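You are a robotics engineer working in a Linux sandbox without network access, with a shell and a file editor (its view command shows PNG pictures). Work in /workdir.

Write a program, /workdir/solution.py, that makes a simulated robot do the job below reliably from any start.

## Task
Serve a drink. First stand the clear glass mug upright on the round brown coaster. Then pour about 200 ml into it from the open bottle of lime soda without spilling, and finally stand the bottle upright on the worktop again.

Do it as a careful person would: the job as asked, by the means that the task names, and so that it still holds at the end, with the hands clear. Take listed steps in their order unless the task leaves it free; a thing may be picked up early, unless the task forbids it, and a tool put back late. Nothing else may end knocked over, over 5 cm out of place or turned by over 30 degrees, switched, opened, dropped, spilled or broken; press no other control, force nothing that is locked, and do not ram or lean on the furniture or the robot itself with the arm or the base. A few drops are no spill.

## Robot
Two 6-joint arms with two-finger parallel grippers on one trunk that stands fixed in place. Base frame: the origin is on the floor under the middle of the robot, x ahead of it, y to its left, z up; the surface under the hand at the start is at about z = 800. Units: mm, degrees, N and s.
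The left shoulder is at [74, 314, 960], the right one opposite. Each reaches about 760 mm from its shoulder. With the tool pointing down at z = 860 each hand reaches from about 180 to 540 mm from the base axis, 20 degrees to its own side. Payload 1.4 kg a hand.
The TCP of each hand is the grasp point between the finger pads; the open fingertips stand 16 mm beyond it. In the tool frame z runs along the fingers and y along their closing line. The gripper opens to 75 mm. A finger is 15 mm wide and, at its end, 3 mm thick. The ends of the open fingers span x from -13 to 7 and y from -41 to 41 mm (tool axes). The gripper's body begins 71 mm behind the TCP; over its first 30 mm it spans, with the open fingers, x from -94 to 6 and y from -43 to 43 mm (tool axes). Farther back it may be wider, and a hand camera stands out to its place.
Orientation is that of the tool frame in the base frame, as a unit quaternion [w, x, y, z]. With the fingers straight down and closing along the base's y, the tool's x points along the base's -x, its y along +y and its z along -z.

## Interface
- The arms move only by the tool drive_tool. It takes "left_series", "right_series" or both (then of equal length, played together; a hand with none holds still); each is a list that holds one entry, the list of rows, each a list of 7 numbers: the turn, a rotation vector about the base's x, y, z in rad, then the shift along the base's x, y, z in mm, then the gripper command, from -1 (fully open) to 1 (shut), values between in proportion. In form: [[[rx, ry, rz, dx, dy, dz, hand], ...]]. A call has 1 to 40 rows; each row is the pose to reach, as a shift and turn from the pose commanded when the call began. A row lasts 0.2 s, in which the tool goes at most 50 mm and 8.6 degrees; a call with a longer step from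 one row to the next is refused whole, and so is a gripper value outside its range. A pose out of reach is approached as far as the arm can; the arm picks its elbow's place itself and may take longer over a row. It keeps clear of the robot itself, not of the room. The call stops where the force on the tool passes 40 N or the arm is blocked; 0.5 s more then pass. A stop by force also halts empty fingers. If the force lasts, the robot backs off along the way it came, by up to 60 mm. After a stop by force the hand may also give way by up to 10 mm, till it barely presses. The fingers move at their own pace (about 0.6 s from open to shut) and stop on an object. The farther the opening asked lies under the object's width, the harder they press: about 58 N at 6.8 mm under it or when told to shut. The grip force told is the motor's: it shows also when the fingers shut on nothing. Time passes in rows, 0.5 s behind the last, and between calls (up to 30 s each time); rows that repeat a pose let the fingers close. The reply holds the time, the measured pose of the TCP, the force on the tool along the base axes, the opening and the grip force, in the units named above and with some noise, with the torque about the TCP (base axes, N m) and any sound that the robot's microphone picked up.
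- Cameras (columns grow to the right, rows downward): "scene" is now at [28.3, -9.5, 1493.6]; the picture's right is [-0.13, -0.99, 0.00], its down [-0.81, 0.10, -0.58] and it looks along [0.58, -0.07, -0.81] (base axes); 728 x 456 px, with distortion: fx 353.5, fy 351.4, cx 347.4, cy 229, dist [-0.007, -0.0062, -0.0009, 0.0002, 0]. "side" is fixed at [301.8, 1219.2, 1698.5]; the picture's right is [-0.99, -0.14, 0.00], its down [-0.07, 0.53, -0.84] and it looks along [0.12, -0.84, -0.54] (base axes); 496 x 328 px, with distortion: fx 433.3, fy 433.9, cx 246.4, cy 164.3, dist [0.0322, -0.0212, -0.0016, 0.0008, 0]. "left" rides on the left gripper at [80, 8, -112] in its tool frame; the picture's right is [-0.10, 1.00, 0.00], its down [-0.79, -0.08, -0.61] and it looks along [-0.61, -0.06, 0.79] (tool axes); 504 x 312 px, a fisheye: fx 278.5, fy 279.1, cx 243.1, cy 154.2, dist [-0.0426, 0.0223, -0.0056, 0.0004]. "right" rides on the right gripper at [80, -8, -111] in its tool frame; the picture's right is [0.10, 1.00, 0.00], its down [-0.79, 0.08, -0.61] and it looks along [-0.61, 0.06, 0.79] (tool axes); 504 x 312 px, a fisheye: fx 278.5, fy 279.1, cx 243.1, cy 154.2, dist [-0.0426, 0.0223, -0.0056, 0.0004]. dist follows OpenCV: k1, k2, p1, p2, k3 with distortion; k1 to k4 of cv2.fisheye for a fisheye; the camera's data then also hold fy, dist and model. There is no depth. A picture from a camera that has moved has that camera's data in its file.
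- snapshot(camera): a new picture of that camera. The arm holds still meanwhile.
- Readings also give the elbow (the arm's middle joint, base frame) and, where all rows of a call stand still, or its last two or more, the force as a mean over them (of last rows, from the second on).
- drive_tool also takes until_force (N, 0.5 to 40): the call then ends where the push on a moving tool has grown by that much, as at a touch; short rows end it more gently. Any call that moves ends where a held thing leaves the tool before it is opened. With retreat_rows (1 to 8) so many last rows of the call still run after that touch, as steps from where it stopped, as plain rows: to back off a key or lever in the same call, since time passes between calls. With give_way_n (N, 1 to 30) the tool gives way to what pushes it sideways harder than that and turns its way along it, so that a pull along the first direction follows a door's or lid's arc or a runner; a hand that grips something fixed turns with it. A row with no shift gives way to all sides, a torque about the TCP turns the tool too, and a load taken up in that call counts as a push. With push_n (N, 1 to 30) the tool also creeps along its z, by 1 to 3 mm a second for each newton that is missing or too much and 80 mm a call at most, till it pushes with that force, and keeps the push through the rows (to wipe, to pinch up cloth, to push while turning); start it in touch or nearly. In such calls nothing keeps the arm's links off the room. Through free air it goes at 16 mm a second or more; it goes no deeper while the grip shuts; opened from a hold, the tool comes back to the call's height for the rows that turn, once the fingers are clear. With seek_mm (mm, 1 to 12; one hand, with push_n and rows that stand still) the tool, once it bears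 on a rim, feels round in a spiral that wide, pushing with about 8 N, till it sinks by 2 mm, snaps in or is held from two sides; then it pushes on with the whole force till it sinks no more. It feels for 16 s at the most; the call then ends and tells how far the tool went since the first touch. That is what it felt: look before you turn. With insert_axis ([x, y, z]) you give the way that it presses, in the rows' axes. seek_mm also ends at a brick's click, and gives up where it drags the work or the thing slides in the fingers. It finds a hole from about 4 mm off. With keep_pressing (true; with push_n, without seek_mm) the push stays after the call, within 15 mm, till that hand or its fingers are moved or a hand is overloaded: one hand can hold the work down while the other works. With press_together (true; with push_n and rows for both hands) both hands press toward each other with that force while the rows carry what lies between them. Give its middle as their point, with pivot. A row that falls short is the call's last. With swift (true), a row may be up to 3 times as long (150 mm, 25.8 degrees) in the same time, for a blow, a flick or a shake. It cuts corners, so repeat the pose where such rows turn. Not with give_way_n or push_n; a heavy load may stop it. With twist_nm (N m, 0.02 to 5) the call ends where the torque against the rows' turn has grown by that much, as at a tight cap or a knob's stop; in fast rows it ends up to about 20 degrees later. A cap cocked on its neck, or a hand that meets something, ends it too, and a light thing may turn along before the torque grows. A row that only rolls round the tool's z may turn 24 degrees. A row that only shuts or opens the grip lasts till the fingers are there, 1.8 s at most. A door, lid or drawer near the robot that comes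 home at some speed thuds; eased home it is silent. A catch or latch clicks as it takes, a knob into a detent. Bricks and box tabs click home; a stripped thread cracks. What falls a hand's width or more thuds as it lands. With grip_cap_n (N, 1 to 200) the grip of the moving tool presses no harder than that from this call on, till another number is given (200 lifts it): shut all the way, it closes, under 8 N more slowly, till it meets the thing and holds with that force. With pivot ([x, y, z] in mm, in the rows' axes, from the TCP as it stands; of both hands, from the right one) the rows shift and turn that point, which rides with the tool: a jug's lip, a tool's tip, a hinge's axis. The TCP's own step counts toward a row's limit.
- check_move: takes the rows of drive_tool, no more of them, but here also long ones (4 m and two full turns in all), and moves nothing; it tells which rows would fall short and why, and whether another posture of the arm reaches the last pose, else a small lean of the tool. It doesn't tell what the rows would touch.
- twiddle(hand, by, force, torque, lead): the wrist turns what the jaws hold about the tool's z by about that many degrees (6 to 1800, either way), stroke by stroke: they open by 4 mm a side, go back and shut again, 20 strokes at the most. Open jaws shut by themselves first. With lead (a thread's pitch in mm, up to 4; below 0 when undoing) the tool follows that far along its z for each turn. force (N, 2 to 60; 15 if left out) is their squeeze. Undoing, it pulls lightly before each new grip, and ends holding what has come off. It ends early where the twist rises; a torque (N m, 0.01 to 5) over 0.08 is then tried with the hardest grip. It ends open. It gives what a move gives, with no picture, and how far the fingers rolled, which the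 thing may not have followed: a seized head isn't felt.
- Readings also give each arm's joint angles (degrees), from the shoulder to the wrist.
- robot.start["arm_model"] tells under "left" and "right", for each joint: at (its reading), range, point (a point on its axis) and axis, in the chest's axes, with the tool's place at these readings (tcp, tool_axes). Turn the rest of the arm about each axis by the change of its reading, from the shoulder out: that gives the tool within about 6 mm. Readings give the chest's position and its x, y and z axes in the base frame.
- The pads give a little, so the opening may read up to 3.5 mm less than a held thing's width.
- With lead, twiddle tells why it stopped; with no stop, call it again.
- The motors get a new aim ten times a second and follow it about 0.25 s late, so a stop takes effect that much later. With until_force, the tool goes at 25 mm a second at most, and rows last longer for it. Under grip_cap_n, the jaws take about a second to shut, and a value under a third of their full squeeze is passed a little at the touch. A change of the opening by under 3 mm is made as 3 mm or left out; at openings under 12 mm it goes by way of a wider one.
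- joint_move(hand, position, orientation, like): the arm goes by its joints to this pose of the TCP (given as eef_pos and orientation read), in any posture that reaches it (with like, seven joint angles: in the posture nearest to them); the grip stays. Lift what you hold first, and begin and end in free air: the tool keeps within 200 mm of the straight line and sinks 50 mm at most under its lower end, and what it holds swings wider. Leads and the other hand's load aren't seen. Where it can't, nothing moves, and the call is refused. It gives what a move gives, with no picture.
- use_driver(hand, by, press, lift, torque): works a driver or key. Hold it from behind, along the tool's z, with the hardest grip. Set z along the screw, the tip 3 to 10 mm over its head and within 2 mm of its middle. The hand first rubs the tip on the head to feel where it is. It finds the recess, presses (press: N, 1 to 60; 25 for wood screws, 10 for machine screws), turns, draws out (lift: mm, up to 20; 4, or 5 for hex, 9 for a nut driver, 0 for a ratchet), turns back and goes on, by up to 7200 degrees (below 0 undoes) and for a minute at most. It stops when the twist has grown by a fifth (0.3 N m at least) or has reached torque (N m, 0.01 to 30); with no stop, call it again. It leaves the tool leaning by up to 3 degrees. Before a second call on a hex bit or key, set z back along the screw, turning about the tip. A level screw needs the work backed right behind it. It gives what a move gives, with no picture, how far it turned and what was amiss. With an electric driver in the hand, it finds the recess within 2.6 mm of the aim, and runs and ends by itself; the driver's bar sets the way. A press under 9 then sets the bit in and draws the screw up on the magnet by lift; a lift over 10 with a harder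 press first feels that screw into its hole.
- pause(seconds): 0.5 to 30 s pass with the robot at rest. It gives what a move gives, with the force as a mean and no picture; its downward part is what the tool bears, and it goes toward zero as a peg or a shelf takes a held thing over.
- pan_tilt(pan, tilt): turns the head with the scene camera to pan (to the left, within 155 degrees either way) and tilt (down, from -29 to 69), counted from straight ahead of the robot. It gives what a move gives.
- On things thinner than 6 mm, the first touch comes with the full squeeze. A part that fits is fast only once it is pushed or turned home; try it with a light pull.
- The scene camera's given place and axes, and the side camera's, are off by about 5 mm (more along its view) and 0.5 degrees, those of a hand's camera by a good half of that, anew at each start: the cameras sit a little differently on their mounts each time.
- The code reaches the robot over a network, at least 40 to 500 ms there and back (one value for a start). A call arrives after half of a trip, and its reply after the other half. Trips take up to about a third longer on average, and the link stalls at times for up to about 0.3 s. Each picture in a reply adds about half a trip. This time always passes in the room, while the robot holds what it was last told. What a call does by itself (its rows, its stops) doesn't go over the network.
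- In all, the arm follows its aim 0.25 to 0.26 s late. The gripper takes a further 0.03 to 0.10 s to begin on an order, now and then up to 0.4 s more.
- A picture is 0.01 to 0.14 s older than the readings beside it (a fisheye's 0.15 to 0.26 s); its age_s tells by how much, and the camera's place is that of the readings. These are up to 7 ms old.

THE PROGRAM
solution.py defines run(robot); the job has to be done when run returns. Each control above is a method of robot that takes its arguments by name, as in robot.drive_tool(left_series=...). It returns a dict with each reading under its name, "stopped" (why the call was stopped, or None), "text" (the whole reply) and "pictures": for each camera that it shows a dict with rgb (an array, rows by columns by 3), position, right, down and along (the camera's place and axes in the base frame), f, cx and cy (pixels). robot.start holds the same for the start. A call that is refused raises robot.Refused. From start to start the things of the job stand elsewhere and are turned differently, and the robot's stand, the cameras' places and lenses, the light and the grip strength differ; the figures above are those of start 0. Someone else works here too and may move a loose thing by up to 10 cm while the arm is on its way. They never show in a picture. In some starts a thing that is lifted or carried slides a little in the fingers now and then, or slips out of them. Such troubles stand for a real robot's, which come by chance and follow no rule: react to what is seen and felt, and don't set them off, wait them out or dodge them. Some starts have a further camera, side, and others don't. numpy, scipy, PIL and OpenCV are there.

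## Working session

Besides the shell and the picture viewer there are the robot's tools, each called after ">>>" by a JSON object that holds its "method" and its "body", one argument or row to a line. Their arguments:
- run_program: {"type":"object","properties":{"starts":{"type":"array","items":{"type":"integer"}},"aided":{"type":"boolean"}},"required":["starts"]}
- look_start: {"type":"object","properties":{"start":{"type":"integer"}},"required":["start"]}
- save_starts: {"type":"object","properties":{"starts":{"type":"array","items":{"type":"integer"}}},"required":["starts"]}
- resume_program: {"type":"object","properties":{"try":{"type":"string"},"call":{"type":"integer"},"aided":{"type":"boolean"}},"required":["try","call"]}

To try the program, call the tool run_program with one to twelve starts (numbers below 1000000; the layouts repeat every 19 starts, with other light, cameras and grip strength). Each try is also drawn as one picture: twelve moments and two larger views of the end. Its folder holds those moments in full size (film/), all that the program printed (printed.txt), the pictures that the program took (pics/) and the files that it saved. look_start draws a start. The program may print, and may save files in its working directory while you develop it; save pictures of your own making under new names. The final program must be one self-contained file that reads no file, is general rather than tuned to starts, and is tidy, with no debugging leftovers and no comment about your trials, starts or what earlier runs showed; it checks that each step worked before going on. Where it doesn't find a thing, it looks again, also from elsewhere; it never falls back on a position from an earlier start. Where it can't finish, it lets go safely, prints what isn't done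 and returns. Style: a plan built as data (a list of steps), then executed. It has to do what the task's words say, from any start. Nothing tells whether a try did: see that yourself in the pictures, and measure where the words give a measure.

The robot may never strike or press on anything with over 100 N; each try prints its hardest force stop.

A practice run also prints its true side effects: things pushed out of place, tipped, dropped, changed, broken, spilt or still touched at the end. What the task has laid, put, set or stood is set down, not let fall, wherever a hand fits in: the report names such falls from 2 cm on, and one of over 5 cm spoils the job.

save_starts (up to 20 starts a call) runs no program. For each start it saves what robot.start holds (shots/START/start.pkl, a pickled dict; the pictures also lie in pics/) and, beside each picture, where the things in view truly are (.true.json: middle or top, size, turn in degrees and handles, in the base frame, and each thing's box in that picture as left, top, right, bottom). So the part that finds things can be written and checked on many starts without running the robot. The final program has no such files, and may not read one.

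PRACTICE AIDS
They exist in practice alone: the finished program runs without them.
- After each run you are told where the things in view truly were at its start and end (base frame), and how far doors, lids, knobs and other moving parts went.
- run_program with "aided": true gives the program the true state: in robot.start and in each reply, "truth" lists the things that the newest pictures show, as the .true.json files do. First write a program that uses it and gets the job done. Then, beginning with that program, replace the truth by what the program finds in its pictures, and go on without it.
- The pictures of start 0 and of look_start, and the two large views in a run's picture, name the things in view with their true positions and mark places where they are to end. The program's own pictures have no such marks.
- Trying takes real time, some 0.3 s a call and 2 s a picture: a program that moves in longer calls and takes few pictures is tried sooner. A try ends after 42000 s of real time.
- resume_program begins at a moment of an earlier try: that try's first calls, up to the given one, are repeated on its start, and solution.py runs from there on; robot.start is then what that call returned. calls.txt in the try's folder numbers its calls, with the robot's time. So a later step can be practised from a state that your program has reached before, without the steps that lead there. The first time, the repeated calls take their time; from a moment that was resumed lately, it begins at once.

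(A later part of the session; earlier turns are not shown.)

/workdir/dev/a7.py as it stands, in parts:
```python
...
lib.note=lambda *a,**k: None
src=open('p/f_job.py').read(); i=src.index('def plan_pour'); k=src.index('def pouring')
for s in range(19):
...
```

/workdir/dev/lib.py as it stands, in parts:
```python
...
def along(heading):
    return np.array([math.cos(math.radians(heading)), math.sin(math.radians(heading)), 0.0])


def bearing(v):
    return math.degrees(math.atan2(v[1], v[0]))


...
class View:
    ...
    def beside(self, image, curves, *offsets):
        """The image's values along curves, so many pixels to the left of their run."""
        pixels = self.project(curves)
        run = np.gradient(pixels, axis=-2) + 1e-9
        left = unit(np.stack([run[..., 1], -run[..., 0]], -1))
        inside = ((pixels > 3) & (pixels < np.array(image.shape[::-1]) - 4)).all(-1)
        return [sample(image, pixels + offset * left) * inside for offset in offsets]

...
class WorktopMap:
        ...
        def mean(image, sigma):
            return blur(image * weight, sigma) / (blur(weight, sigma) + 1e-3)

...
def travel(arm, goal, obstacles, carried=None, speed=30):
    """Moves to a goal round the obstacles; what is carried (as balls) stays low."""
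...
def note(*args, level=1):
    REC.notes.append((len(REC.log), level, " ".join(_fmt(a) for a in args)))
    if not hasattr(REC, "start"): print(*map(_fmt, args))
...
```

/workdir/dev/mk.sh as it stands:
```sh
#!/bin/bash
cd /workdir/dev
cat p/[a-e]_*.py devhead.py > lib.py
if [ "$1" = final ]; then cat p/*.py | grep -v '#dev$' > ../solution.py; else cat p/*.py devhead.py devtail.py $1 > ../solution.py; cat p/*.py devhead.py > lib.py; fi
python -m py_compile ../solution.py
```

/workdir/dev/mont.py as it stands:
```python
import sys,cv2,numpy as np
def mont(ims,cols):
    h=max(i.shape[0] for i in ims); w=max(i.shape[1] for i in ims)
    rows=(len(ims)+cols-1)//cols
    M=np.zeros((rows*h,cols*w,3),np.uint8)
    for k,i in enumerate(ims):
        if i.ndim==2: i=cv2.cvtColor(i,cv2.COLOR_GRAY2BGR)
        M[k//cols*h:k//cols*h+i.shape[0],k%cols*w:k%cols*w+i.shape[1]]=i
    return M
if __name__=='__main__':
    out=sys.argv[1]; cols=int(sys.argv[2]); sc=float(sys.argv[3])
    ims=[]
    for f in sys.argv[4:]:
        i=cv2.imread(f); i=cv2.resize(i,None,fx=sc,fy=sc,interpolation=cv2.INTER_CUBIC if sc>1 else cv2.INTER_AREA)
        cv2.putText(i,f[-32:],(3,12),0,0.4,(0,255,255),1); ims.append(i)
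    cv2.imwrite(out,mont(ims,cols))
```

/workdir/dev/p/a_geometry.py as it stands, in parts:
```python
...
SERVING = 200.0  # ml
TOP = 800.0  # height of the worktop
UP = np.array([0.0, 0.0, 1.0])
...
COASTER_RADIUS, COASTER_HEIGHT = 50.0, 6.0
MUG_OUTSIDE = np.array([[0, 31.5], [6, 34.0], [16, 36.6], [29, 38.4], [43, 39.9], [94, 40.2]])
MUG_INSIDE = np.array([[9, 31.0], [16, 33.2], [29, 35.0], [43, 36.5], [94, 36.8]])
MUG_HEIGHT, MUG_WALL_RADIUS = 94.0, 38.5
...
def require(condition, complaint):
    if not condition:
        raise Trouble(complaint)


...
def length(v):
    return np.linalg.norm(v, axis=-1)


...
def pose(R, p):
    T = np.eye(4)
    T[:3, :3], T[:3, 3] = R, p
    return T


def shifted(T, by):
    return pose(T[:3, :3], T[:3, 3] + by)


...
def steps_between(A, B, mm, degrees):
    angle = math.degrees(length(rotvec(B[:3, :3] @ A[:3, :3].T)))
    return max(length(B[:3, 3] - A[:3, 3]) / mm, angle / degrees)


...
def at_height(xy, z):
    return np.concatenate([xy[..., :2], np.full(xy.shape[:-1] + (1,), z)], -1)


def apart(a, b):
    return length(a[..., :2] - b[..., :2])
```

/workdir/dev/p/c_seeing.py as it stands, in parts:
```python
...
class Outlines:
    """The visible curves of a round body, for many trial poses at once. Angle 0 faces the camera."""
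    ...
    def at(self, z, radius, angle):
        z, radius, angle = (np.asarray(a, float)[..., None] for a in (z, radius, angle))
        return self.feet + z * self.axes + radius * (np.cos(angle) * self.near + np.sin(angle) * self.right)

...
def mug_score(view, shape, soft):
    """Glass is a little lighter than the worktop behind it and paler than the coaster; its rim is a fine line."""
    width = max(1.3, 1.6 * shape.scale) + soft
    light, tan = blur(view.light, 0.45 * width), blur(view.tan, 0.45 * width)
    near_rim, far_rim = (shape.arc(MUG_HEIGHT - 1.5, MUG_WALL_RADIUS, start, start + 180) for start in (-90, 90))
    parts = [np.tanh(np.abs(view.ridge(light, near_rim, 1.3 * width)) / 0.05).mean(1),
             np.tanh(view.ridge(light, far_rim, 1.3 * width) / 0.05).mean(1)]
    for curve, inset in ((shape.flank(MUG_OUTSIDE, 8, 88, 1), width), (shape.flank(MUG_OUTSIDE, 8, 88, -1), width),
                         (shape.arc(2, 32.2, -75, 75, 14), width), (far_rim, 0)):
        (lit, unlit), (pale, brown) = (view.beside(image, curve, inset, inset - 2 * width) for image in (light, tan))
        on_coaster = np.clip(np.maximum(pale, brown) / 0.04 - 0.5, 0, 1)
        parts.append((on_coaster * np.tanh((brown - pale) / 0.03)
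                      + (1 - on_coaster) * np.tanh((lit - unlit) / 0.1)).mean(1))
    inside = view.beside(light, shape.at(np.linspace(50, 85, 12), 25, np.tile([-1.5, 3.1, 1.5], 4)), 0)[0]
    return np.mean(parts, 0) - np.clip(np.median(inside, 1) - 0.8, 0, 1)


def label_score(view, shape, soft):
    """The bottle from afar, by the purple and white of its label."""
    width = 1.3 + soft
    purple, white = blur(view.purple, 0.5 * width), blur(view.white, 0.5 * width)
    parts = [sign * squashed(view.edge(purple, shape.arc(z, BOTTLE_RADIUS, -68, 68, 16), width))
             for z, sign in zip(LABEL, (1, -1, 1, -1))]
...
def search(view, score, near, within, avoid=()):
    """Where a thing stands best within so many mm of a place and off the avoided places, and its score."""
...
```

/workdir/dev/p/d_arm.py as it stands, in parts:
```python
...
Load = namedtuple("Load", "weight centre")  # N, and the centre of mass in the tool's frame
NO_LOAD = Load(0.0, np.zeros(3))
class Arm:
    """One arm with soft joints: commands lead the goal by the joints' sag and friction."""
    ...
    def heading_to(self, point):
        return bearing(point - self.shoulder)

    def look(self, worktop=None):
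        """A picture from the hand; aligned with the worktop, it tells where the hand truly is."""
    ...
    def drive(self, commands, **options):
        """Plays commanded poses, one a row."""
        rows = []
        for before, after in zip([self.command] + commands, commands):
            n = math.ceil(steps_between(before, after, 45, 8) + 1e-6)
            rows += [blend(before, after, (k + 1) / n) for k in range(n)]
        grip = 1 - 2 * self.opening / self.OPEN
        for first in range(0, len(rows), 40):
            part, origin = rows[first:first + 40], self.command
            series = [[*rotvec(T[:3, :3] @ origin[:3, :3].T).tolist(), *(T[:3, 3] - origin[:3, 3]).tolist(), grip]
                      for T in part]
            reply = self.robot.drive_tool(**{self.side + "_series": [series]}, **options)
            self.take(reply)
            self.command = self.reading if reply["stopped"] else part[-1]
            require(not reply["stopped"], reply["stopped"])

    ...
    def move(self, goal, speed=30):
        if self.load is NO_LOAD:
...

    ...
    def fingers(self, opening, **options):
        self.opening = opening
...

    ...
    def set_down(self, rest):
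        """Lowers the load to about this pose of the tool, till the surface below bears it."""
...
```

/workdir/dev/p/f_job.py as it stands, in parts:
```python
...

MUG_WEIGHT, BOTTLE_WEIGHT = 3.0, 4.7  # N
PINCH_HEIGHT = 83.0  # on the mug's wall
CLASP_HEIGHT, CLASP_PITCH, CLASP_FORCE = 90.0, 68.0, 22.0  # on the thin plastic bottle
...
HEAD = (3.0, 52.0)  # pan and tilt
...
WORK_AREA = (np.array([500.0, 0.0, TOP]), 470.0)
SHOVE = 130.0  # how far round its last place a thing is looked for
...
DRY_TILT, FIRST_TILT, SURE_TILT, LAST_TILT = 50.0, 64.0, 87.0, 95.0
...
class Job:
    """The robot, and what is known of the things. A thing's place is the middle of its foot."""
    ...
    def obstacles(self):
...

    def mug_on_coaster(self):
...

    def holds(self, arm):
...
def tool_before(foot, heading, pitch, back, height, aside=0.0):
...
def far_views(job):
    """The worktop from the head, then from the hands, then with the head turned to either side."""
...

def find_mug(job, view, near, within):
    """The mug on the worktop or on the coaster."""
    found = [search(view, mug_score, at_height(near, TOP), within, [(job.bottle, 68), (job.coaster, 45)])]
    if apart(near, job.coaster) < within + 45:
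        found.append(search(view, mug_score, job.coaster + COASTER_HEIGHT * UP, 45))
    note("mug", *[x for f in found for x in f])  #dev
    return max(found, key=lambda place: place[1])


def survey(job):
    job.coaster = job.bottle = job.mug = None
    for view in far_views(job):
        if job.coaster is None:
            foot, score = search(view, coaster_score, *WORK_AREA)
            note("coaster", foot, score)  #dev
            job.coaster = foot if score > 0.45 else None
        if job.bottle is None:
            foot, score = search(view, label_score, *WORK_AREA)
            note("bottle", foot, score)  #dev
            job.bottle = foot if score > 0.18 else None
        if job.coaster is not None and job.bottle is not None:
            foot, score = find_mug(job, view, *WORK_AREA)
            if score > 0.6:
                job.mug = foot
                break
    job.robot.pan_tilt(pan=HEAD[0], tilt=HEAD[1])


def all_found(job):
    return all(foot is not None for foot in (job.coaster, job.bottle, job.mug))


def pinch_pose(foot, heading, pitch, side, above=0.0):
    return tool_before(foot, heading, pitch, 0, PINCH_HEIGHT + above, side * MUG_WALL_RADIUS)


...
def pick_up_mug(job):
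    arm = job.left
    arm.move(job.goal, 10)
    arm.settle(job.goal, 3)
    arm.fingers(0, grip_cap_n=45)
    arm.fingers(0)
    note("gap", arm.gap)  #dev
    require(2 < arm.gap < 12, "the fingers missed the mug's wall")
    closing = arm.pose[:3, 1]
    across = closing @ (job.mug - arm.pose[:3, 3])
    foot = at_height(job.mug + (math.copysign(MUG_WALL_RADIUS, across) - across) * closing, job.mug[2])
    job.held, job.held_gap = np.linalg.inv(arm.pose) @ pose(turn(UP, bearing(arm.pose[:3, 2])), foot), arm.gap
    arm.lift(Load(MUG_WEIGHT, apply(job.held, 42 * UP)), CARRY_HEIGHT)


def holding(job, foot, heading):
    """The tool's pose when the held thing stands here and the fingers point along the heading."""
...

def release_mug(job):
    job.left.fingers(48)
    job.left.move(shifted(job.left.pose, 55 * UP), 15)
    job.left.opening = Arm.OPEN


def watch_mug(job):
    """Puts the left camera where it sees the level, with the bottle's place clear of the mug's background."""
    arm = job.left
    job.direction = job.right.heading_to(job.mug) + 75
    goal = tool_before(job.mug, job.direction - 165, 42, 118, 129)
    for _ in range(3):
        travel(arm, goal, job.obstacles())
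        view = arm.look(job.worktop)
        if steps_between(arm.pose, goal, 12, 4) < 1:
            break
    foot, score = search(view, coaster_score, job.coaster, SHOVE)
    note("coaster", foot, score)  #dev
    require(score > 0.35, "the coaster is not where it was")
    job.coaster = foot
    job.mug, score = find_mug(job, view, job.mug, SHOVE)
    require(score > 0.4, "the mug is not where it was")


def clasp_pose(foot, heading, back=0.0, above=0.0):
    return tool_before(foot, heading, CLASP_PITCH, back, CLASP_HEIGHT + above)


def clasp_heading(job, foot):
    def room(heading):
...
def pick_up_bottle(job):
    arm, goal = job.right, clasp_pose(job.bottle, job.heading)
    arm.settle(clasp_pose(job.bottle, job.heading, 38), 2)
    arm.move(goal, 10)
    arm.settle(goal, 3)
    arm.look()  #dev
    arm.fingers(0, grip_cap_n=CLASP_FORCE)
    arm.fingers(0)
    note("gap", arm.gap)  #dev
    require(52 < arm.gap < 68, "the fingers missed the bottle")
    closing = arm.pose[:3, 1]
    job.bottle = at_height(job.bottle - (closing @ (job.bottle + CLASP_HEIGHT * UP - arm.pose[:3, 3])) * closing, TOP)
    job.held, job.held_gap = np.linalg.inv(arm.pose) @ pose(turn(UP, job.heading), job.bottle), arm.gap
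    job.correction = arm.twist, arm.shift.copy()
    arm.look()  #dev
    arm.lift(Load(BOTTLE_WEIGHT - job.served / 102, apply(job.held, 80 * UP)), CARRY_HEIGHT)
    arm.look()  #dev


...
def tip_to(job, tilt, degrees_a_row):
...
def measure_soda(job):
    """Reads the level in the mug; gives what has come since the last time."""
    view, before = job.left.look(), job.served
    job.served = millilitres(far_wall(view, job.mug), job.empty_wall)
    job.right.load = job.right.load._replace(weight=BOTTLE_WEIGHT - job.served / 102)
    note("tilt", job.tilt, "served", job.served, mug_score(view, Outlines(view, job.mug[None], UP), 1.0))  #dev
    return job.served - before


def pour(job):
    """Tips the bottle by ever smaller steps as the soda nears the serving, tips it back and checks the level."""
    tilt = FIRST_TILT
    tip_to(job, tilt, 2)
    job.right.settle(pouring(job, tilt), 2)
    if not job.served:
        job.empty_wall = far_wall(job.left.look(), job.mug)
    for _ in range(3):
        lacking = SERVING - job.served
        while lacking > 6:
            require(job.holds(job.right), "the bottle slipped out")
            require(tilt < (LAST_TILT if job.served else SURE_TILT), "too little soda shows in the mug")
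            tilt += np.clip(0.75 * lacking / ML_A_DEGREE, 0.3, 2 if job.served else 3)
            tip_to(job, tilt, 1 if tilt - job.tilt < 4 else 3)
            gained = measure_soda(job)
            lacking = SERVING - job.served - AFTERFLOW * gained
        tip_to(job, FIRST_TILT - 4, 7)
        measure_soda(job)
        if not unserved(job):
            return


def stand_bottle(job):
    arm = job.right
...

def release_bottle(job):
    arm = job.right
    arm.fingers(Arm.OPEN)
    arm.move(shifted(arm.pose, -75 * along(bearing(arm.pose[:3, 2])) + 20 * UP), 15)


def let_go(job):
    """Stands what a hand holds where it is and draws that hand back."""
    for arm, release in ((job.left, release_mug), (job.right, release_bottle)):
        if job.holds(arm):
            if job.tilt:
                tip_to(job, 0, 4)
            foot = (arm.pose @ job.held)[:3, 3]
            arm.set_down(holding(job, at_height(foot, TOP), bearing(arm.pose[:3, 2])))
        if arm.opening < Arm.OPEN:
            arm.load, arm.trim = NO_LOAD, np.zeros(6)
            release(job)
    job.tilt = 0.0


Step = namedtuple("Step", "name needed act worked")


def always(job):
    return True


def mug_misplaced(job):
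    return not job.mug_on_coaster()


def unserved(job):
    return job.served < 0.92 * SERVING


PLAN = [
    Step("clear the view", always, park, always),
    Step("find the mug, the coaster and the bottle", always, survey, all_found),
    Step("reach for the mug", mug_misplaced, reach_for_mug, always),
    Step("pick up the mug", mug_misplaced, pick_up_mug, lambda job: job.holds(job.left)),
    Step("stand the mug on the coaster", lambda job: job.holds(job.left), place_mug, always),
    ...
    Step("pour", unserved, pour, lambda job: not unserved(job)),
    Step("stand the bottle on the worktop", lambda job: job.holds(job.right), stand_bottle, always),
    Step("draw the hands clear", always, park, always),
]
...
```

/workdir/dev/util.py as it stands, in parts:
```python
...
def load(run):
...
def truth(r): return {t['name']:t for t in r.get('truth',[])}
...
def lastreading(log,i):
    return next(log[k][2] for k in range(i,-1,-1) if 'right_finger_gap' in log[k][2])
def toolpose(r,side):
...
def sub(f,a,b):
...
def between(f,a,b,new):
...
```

View /workdir/dev/m1.png

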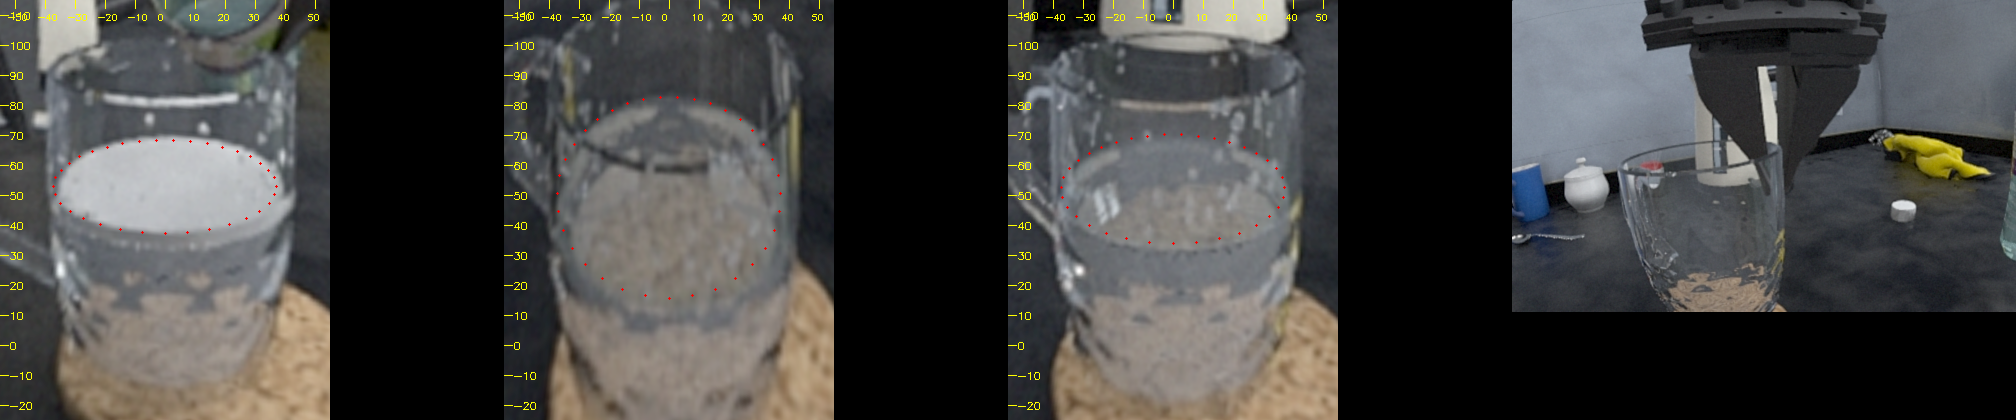

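```bash
cd /workdir/dev; python - <<'EOF'
from util import *; from lib import *
for run,a,b in (('007',16,31),('008',16,30),('009',18,30)):
    log=load(run)
    for i in range(a,b):
        n,kw,r,tag=log[i]
        if 'left_eef_pos' in r:
            T=toolpose(r,'left'); t=truth(r).get('glass mug')
            print(run,i,n,len(kw.get('left_series',[[]])[0]),T[:3,3],'pitch %.1f head %.1f roll %.1f'%(np.degrees(np.arccos(-T[2,2])),bearing(T[:3,2]),np.degrees(np.arcsin(T[2,1]))),r['left_force'],r['left_finger_gap'],t and (np.array(t['centre'])-19.5*along(t['yaw']),t['tilt']))
EOF
```

```text
007 16 drive_tool 4 [603.9 292.2 888. ] pitch 43.4 head 6.3 roll 2.5 [-1.0, 0.3, 1.5] 6.6 (array([598.62, 328.65, 847.  ]), 0)
007 17 drive_tool 4 [603.9 292.2 888.1] pitch 43.4 head 6.3 roll 2.5 [-1.0, 0.3, 2.3] 6.6 (array([598.62, 328.65, 847.  ]), 0)
007 18 drive_tool 8 [605.3 292.8 913.4] pitch 43.4 head 7.0 roll 2.9 [-1.3, 0.2, -6.4] 6.5 (array([599.62, 328.65, 870.  ]), 1)
007 19 drive_tool 27 [441.6  22.5 915.6] pitch 44.1 head -29.1 roll 2.7 [0.4, 0.6, -2.9] 6.5 (array([458.7 ,  61.74, 873.  ]), 1)
007 22 drive_tool 2 [438.7  18.2 921.6] pitch 43.2 head -30.9 roll 1.1 [3.5, -1.3, -4.4] 6.5 (array([455.7 ,  57.74, 877.  ]), 2)
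007 23 drive_tool 2 [440.   21.1 920.6] pitch 43.3 head -29.9 roll 1.5 [4.0, -2.6, -2.0] 6.5 (array([455.7 ,  58.74, 877.  ]), 2)
007 24 drive_tool 2 [439.2  21.1 919.3] pitch 43.1 head -30.3 roll 1.3 [3.6, -4.1, -4.3] 6.5 (array([454.7 ,  58.74, 875.  ]), 2)
007 25 drive_tool 15 [435.6  21.6 895. ] pitch 42.9 head -30.3 roll 1.7 [-1.9, 0.2, 3.8] 6.5 (array([452.7 ,  59.74, 853.  ]), 1)
007 26 drive_tool 1 [434.6  20.2 895.3] pitch 43.0 head -30.2 roll 1.7 [0.6, 0.4, 2.7] 6.5 (array([452.7 ,  59.74, 853.  ]), 1)
007 27 drive_tool 4 [434.   20.6 891.3] pitch 43.1 head -30.0 roll 1.8 [-2.4, 1.7, 0.8] 47.8 (array([451.7 ,  58.74, 853.  ]), 0)
007 28 drive_tool 6 [432.6  20.4 941.7] pitch 42.6 head -30.0 roll 2.0 [-1.4, 1.7, -3.8] 47.8 (array([451.7 ,  58.74, 853.  ]), 0)
007 29 drive_tool 11 [374.3 146.1 925.9] pitch 38.5 head -48.4 roll 0.7 [3.3, -1.5, 0.7] 74.6 (array([451.7 ,  58.74, 853.  ]), 0)
008 16 drive_tool 4 [520.8 261.9 881.1] pitch 40.1 head 0.2 roll 0.9 [-1.9, 1.3, 1.3] 5.8 (array([519.15, 298.63, 848.  ]), 1)
008 17 drive_tool 4 [520.8 261.9 881.1] pitch 40.1 head 0.2 roll 0.9 [-1.3, -0.7, 1.2] 5.8 (array([519.15, 298.63, 848.  ]), 1)
008 18 drive_tool 8 [521.1 261.6 907.2] pitch 39.9 head 0.7 roll 1.3 [3.8, 0.2, -4.4] 5.8 (array([518.15, 298.63, 873.  ]), 1)
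008 19 drive_tool 19 [535.6  43.4 914.6] pitch 40.6 head -25.7 roll 0.9 [2.3, 0.1, -1.6] 5.8 (array([549.43,  76.26, 879.  ]), 1)
008 22 drive_tool 2 [539.4  53.2 913.3] pitch 39.5 head -27.3 roll -0.3 [-1.5, 0.4, -3.1] 5.8 (array([551.22,  83.54, 877.  ]), 1)
008 23 drive_tool 2 [538.2  47.  911.8] pitch 40.3 head -27.1 roll 0.2 [1.9, -1.0, -0.2] 5.8 (array([552.22,  79.54, 876.  ]), 0)
008 24 drive_tool 15 [537.   47.3 888.3] pitch 40.2 head -27.0 roll 0.1 [0.1, 0.2, 3.3] 5.8 (array([551.22,  79.54, 853.  ]), 0)
008 25 drive_tool 1 [536.9  47.1 888.3] pitch 40.2 head -27.0 roll 0.1 [-5.2, 3.0, -0.2] 5.8 (array([551.22,  79.54, 853.  ]), 0)
008 26 drive_tool 4 [536.3  45.4 889.5] pitch 40.4 head -27.8 roll -0.3 [-0.9, 0.0, -0.8] 48.0 (array([558.22,  91.54, 853.  ]), 0)
008 27 drive_tool 6 [534.6  44.3 938.2] pitch 39.7 head -27.9 roll -0.2 [-2.7, 0.6, -2.9] 48.0 (array([558.22,  91.54, 853.  ]), 0)
008 28 drive_tool 8 [478.4 177.6 930. ] pitch 40.7 head -54.1 roll -0.4 [-0.7, -0.8, -1.2] 74.9 (array([558.22,  91.54, 853.  ]), 0)
009 18 drive_tool 8 [520.7 262.6 906. ] pitch 39.9 head 0.7 roll 1.3 [-0.5, 0.3, -5.7] 5.8 (array([517.76, 299.33, 872.  ]), 1)
009 19 drive_tool 8 [521.2 262.4 927.8] pitch 39.8 head 0.7 roll 1.3 [0.3, 0.6, -5.1] 5.8 (array([518.45, 298.47, 894.  ]), 1)
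009 20 drive_tool 40 [671.6 428.5 936.1] pitch 41.2 head 14.1 roll 0.8 [-4.2, -1.9, -2.8] 5.8 (array([660.95, 459.93, 900.  ]), 1)
009 21 drive_tool 9 [670.5 441.9 924. ] pitch 40.8 head 15.5 roll 0.8 [7.0, 0.6, -1.4] 5.8 (array([658.28, 472.86, 886.  ]), 1)
009 23 drive_tool 2 [670.9 450.8 926. ] pitch 41.9 head 16.4 roll 0.9 [14.1, 3.9, -1.0] 5.8 (array([658.61, 483.8 , 888.  ]), 2)
009 24 drive_tool 2 [674.2 446.2 937. ] pitch 42.8 head 15.9 roll 0.8 [-5.2, -0.7, -3.1] 5.8 (array([662.61, 480.8 , 900.  ]), 3)
009 25 drive_tool 2 [677.1 446.7 952.2] pitch 44.7 head 15.3 roll 0.5 [-7.4, -1.5, -4.0] 5.8 (array([666.61, 481.8 , 916.  ]), 5)
009 26 drive_tool 26 [680.3 446.3 901.9] pitch 41.7 head 15.5 roll 0.7 [3.8, 0.5, 2.6] 5.8 (array([668.61, 480.8 , 866.  ]), 2)
009 27 drive_tool 3 [680.1 445.8 901.8] pitch 41.2 head 15.4 roll 0.6 [2.0, 1.0, 0.7] 5.8 (array([668.61, 480.8 , 866.  ]), 2)
009 28 drive_tool 4 [679.5 446.5 900.3] pitch 41.0 head 15.5 roll 0.6 [2.5, 0.9, 0.1] 48.3 (array([669.61, 480.8 , 865.  ]), 0)
009 29 drive_tool 6 [661.4 442.6 939.9] pitch 40.3 head 15.7 roll 0.6 [-9.7, -1.3, -2.0] 48.3 (array([669.61, 480.8 , 865.  ]), 0)
```

```bash
cd /workdir/dev; sed -n 20,30p /workdir/runs/008_start1/calls.txt | cut -c1-200; ls /workdir/runs/008_start1/ /workdir/runs/008_start1/film; cat > /workdir/solution.py <<'EOF'
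import pickle
def run(robot):
    out=[]
    def show(r):
        t=[t for t in r['truth'] if t['name']=='glass mug']
        print(r.get('left_eef_pos'),r.get('left_finger_gap'),r.get('left_force'),t and (t[0]['centre'],t[0]['yaw'],t[0]['tilt']))
    show(robot.start)
    out.append(robot.snapshot(camera='left'))
    for op in (14,22,30,38,48):
        show(robot.drive_tool(left_series=[[[0,0,0,0,0,0,1-2*op/75]]*2]))
        out.append(robot.snapshot(camera='left'))
    pickle.dump(out,open('o.pkl','wb'))
EOF
```

```text
20 37.6 s snapshot
21 38.3 s snapshot
22 39.6 s drive_tool
23 40.7 s drive_tool
24 44.5 s drive_tool
25 45.5 s drive_tool
26 47.9 s drive_tool
27 49.8 s drive_tool
28 52.2 s drive_tool
29 52.5 s snapshot
30 54.9 s drive_tool
/workdir/runs/008_start1/:
calls.txt
film
film.png
log.pkl
notes.txt
pics
poses.pkl
printed.txt
solution.py

/workdir/runs/008_start1/film:
00_0s.png
01_17s.png
02_37s.png
03_50s.png
04_68s.png
05_90s.png
06_99s.png
07_117s.png
08_145s.png
09_175s.png
10_214s.png
11_229s.png
```

>>> {"method": "resume_program", "body": {
  "try": "008_start1",
  "call": 25,
  "aided": true
}}

```text
start 1: the program ran to its end; ended at 55 s after 11 calls; force stops 0; side effects: none; picture: runs/010_start1/film.png
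truly, at the start (base frame, mm): glass mug middle [531.0, 318.0, 847.0], turned 59.0 degrees; coaster middle [550.0, 85.0, 803.0], turned 49.0 degrees; bottle of lime soda middle [435.0, -179.0, 907.0], turned -103.0 degrees; main worktop top [625.0, 0.0, 800.0], turned 0.0 degrees; bottle cap middle [600.0, -170.0, 808.0], turned 0.0 degrees; top drawer middle [445.0, -280.0, 636.0], slid to 0.0 (shut 0.0, open 360.0); grey and yellow cloth middle [707.0, -417.0, 825.0], its own corners [[696.0, -466.0, 804.0], [822.0, -407.0, 805.0], [777.0, -529.0, 805.0], [544.0, -424.0, 806.0]], 34% lying open; kitchen scale tare button middle [594.0, 435.0, 819.0], slid to -0.0 (shut 0.0, open 2.0); kitchen scale middle [680.0, 490.0, 809.0], turned -90.0 degrees; kettle switch middle [748.0, -64.0, 838.0], turned to 0.0 degrees (shut 0.0, open 14.0); right burner cap middle [545.0, 905.0, 841.0], turned 0.0 degrees; right pan support middle [545.0, 905.0, 835.0], turned 0.0 degrees
truly, at the end (base frame, mm): glass mug middle [568.0, 92.0, 853.0], turned 35.0 degrees; coaster middle [550.0, 85.0, 803.0], turned 49.0 degrees; bottle of lime soda middle [435.0, -179.0, 907.0], turned -103.0 degrees; main worktop top [625.0, 0.0, 800.0], turned 0.0 degrees; bottle cap middle [600.0, -170.0, 808.0], turned 0.0 degrees; kettle switch middle [748.0, -64.0, 838.0], turned to 0.0 degrees (shut 0.0, open 14.0); kettle middle [843.0, -92.0, 914.0], turned -120.0 degrees; kettle base middle [859.0, -64.0, 811.0], turned -120.0 degrees; electric kettle lid middle [858.0, -68.0, 1015.0], turned to -0.0 degrees (shut 0.0, open 82.0); teaspoon middle [800.0, 280.0, 807.0], turned 84.0 degrees; kitchen scale tare button middle [594.0, 435.0, 819.0], slid to -0.0 (shut 0.0, open 2.0);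 dial middle [950.0, 100.0, 848.0], turned to 0.0 degrees (shut 0.0, open 355.0); top drawer middle [445.0, -280.0, 636.0], slid to 0.0 (shut 0.0, open 360.0); kitchen timer middle [950.0, 100.0, 817.0], turned -90.0 degrees; sugar bowl lid middle [935.0, 220.0, 876.0], turned -60.0 degrees; sugar bowl middle [935.0, 220.0, 832.0], turned -60.0 degrees
truly, parts that move: top drawer slides from 0 (shut) to 360 (open) mm: 0 at the start, 0 to 0 on the way, 0 at the end; kitchen scale tare button slides from 0 (shut) to 2 (open) mm: -0 at the start, -0 to -0 on the way, -0 at the end; kettle switch turns from 0 (shut) to 14 (open) degrees: 0 at the start, 0 to 0 on the way, 0 at the end; electric kettle lid turns from 0 (shut) to 82 (open) degrees: -0 at the start, -0 to -0 on the way, -0 at the end; dial turns from 0 (shut) to 355 (open) degrees: 0 at the start, 0 to 0 on the way, 0 at the end
[536.8, 47.2, 888.2] 5.8 [-4.9, 2.8, 0.1] ([567.0, 91.0, 853.0], 36.0, 0)
[537.1, 47.2, 889.3] 13.4 [0.4, -0.8, -0.4] ([568.0, 92.0, 853.0], 35.0, 0)
[537.0, 47.1, 889.2] 21.4 [-0.1, -0.4, 0.6] ([568.0, 92.0, 853.0], 35.0, 0)
[537.0, 47.1, 889.2] 29.4 [1.2, 0.0, 0.1] ([568.0, 92.0, 853.0], 35.0, 0)
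[537.0, 47.1, 889.2] 37.4 [-0.1, 0.2, 0.7] ([568.0, 92.0, 853.0], 35.0, 0)
[537.2, 47.5, 889.2] 47.4 [2.1, -0.7, 0.1] ([568.0, 92.0, 853.0], 35.0, 0)
```

```bash
cd /workdir/dev; python - <<'EOF'
from util import *
for run in ('002','003','004','005','006','007','008'):
    try: log=load(run)
    except Exception as e: print(run,e); continue
    for i,e in enumerate(log):
        r=e[2]
        if r.get('stopped'):
            print(run,i,e[0],e[3] if len(e)>3 else '',r['stopped'],r['left_finger_gap'],r['right_finger_gap'],r['text'][:300].replace('\n',' | '))
            for k in range(i-1,min(i+4,len(log))):
                q=log[k][2]; print('    ',k,log[k][0],q.get('clock'),q.get('left_finger_gap'),q.get('right_finger_gap'),[(t['name'][:6],t['centre'],t['tilt']) for t in q.get('truth',[]) if t['name'] in('glass mug','bottle of lime soda')])
EOF
```

```text
003 32 drive_tool pinch stopped in row 7 (left hand): the held thing left the tool; the commanded pose is now the measured one 0.0 75.0 clock: 54.4 | left_eef_pos: [572.8, 234.6, 940.9] | left_orientation: [0.406, 0.037, 0.913, 0.006] | left_force: [0.0, -0.1, -0.5] | left_wrist_torque: [0.0, 0.01, -0.01] | left_finger_gap: 0.0 | left_gripper_force: 14.1 | left_joint angles: [8.9, 23.6, 0.0, 95.6, 13.1, 95.4, 1.8] | left_elbow: [183.8, 281.1, 1202.
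     31 snapshot None None None [('glass ', [592.0, 344.0, 873.0], 1), ('bottle', [453.0, -174.0, 907.0], 0)]
     32 drive_tool 54.4 0.0 75.0 [('glass ', [589.0, 283.0, 847.0], 2), ('bottle', [453.0, -174.0, 907.0], 0)]
     33 drive_tool 57.9 0.0 75.0 [('glass ', [588.0, 281.0, 847.0], 0), ('bottle', [453.0, -174.0, 907.0], 0)]
     34 snapshot None None None [('glass ', [588.0, 281.0, 847.0], 0), ('bottle', [453.0, -174.0, 907.0], 0)]
     35 snapshot None None None [('glass ', [588.0, 281.0, 847.0], 0), ('bottle', [453.0, -174.0, 907.0], 0)]
003 75 drive_tool bottle stopped in row 8 (right hand): the held thing left the tool; the commanded pose is now the measured one 74.6 37.6 clock: 111.7 | left_eef_pos: [343.3, 115.6, 937.2] | left_orientation: [0.234, 0.268, 0.933, -0.056] | left_force: [-0.2, 0.5, -0.5] | left_wrist_torque: [-0.02, 0.02, 0.0] | left_finger_gap: 74.6 | left_gripper_force: 0.0 | left_joint angles: [34.0, -0.3, 0.0, 116.3, 36.2, 92.1, 1.4] | left_elbow: [75.1, 289.9, 12
     74 snapshot None None None [('glass ', [588.0, 281.0, 847.0], 0), ('bottle', [468.0, -159.0, 937.0], 5)]
     75 drive_tool 111.7 74.6 37.6 [('glass ', [588.0, 281.0, 847.0], 0), ('bottle', [478.0, -141.0, 908.0], 4)]
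```

```bash
cd /workdir/dev; python - <<'EOF'
from util import *
sub('p/a_geometry.py','[[9, 31.0], [16','[[7, 31.0], [16')
f='p/c_seeing.py'
sub(f,'''    inside = view.beside(light, shape.at(np.linspace(50, 85, 12), 25, np.tile([-1.5, 3.1, 1.5], 4)), 0)[0]
    return np.mean(parts, 0) - np.clip(np.median(inside, 1) - 0.8, 0, 1)
''','''    return np.mean(parts, 0)


def clear_mug_score(view, shape, soft):
    """The mug among other round things: the dark worktop shows through it."""
    inside = view.beside(view.light, shape.at(np.linspace(50, 85, 12), 25, np.tile([-1.5, 3.1, 1.5], 4)), 0)[0]
    return mug_score(view, shape, soft) - np.clip(np.median(inside, 1) - 0.8, 0, 1)
''')
f='p/d_arm.py'
sub(f,'''            require(not reply["stopped"], reply["stopped"])''','''            if "left the tool" in (reply["stopped"] or ""):
                self.load = NO_LOAD
            require(not reply["stopped"], reply["stopped"])''')
f='p/f_job.py'
sub(f,'MUG_WEIGHT, BOTTLE_WEIGHT = 3.0, 4.7  # N','MUG_WEIGHT, BOTTLE_WEIGHT, SODA_WEIGHT = 2.6, 4.7, 0.01  # N, and N a ml')
sub(f,'PINCH_HEIGHT = 83.0  # on the mug\'s wall','PINCH_HEIGHT, PINCH_RADIUS = 83.0, 36.0  # on the mug\'s wall')
sub(f,'side * MUG_WALL_RADIUS)','side * PINCH_RADIUS)')
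sub(f,'math.copysign(MUG_WALL_RADIUS, across)','math.copysign(PINCH_RADIUS, across)')
sub(f,'Load(MUG_WEIGHT, apply','Load(MUG_WEIGHT + job.served * SODA_WEIGHT, apply')
sub(f,'Load(BOTTLE_WEIGHT - job.served / 102, apply','Load(BOTTLE_WEIGHT - job.served * SODA_WEIGHT, apply')
sub(f,'weight=BOTTLE_WEIGHT - job.served / 102','weight=BOTTLE_WEIGHT - job.served * SODA_WEIGHT')
between(f,'def find_mug','def all_found','''def find_mug(job, view, near, within):
    """The mug on the worktop or on the coaster; where it was last is the likelier place."""
    found = [search(view, clear_mug_score, at_height(near, TOP), within, [(job.bottle, 68), (job.coaster, 45)])]
    if apart(near, job.coaster) < within + 45:
        found.append(search(view, mug_score, job.coaster + COASTER_HEIGHT * UP, 45))
    note("mug", *[x for f in found for x in f])  #dev
    return max(((foot, score + 0.1 * (job.mug is not None and length(foot - job.mug) < 20)) for foot, score in found),
               key=lambda place: place[1])


def survey(job):
    job.coaster = job.bottle = mug = None
    surest = 0.45
    for view in far_views(job):
        if job.coaster is None:
            foot, score = search(view, coaster_score, *WORK_AREA)
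            note("coaster", foot, score)  #dev
            job.coaster = foot if score > 0.45 else None
        if job.bottle is None:
            foot, score = search(view, label_score, *WORK_AREA)
            note("bottle", foot, score)  #dev
            job.bottle = foot if score > 0.18 else None
        if job.coaster is not None and job.bottle is not None:
            foot, score = find_mug(job, view, *WORK_AREA)
            if score > surest:
                mug, surest = foot, score
            if surest > 0.62:
                break
    job.mug = mug
    job.robot.pan_tilt(pan=HEAD[0], tilt=HEAD[1])


''')
between(f,'def release_mug','def watch_mug','''def release_mug(job):
    """Opens by stages, since a finger that springs open drags the mug along."""
    for opening in (14, 26, 48):
        job.left.fingers(opening)
    job.left.move(shifted(job.left.pose, 55 * UP), 15)
    job.left.opening = Arm.OPEN


''')
between(f,'def watch_mug','def clasp_pose','''def watch_mug(job):
    """Puts the left camera where it sees the level, facing the bottle's mouth as it will pour."""
    arm = job.left
    for _ in range(3):
        job.direction = job.right.heading_to(job.mug) + 75
        goal = tool_before(job.mug, job.direction - 165, 42, 118, 129)
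        travel(arm, goal, job.obstacles())
        see_mug_and_coaster(job, arm.look(job.worktop))
        if not job.mug_on_coaster() or steps_between(arm.pose, goal, 12, 4) < 1:
            return


def see_mug_and_coaster(job, view):
    foot, score = search(view, coaster_score, job.coaster, SHOVE)
    note("coaster", foot, score)  #dev
    require(score > 0.35, "the coaster is not where it was")
    job.coaster = foot
    foot, score = find_mug(job, view, job.mug, SHOVE)
    require(score > 0.42, "the mug is not where it was")
    job.mug = foot


''')
sub(f,'''        tip_to(job, FIRST_TILT - 4, 7)
        measure_soda(job)
''','''        tip_to(job, FIRST_TILT - 4, 7)
        let_foam_sink(job)
''')
sub(f,'''        if not unserved(job):
            return

''','''        if not unserved(job):
            return
        tilt -= 1

''')
sub(f,'def pour(job):','''def let_foam_sink(job):
    measure_soda(job)
    for _ in range(10):
        job.robot.pause(seconds=2.5)
        if measure_soda(job) > -1:
            return


def pour(job):''')
sub(f,'''    note("tilt", job.tilt, "served", job.served, mug_score(view, Outlines(view, job.mug[None], UP), 1.0))  #dev''','''    note("tilt", job.tilt, "served", job.served)  #dev''')
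between(f,'def release_bottle','Step = ','''def release_bottle(job):
    arm = job.right
    if arm.gap > 52:
        arm.fingers(66)
        arm.fingers(Arm.OPEN)
    arm.move(shifted(arm.pose, -85 * along(bearing(arm.pose[:3, 2])) + 25 * UP), 15)
    arm.opening = Arm.OPEN


def bottle_stands(job):
    foot, score = search(job.right.look(), bottle_score, job.bottle, 50)
    note("stands", foot - job.bottle, score)  #dev
    return score > 0.4


def let_go(job):
    """Stands what a hand holds where it is, and draws that hand back."""
    for arm, release in ((job.left, release_mug), (job.right, release_bottle)):
        if job.holds(arm):
            if job.tilt:
                tip_to(job, 0, 4)
            foot = (arm.pose @ job.held)[:3, 3]
            on_coaster = apart(foot, job.coaster) < COASTER_RADIUS
            arm.set_down(holding(job, at_height(foot, TOP + on_coaster * COASTER_HEIGHT), bearing(arm.pose[:3, 2])))
        if arm.opening < Arm.OPEN:
            arm.load, arm.trim = NO_LOAD, np.zeros(6)
            release(job)
    job.tilt = 0.0


''')
sub(f,'0.92 * SERVING','0.94 * SERVING')
sub(f,'''stand_bottle, always),
''','''stand_bottle, bottle_stands),
    Step("look at the mug again", always, lambda job: see_mug_and_coaster(job, job.left.look()), Job.mug_on_coaster),
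''')
between(f,'def run(robot)',None,'''def attempt(job, steps):
    """Runs the steps that are needed; gives those that are left when one of them goes wrong."""
    for k, step in enumerate(steps):
        try:
            if step.needed(job):
                job.robot.tag = step.name; note("==", step.name)  #dev
                step.act(job)
                require(step.worked(job), "the check after it failed")
        except (Trouble, job.robot.Refused) as trouble:
            print(f"Trouble in the step '{step.name}': {trouble}")
            note("TROUBLE", step.name, trouble)  #dev
            return steps[k:]
    return []


def run(robot):
    job = Job(robot)
    for _ in range(6):
        undone = attempt(job, PLAN)
        if not undone:
            print(f"Done: the mug stands on the coaster with about {job.served:.0f} ml in it.")
            return
        for _ in range(3):
            if not attempt(job, RETREAT):
                break
    print("Not done:", "; ".join(step.name for step in undone))
''')
sub(f,'''def attempt(job''','''RETREAT = [
    Step("let go", always, let_go, always),
    Step("draw the hands clear", always, park, always),
]


def attempt(job''')
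sub(f,''']


RETREAT''',''']
RETREAT''')
open('x0.py','w').write('')
EOF
./mk.sh x0.py
```

```text
(no output)
```

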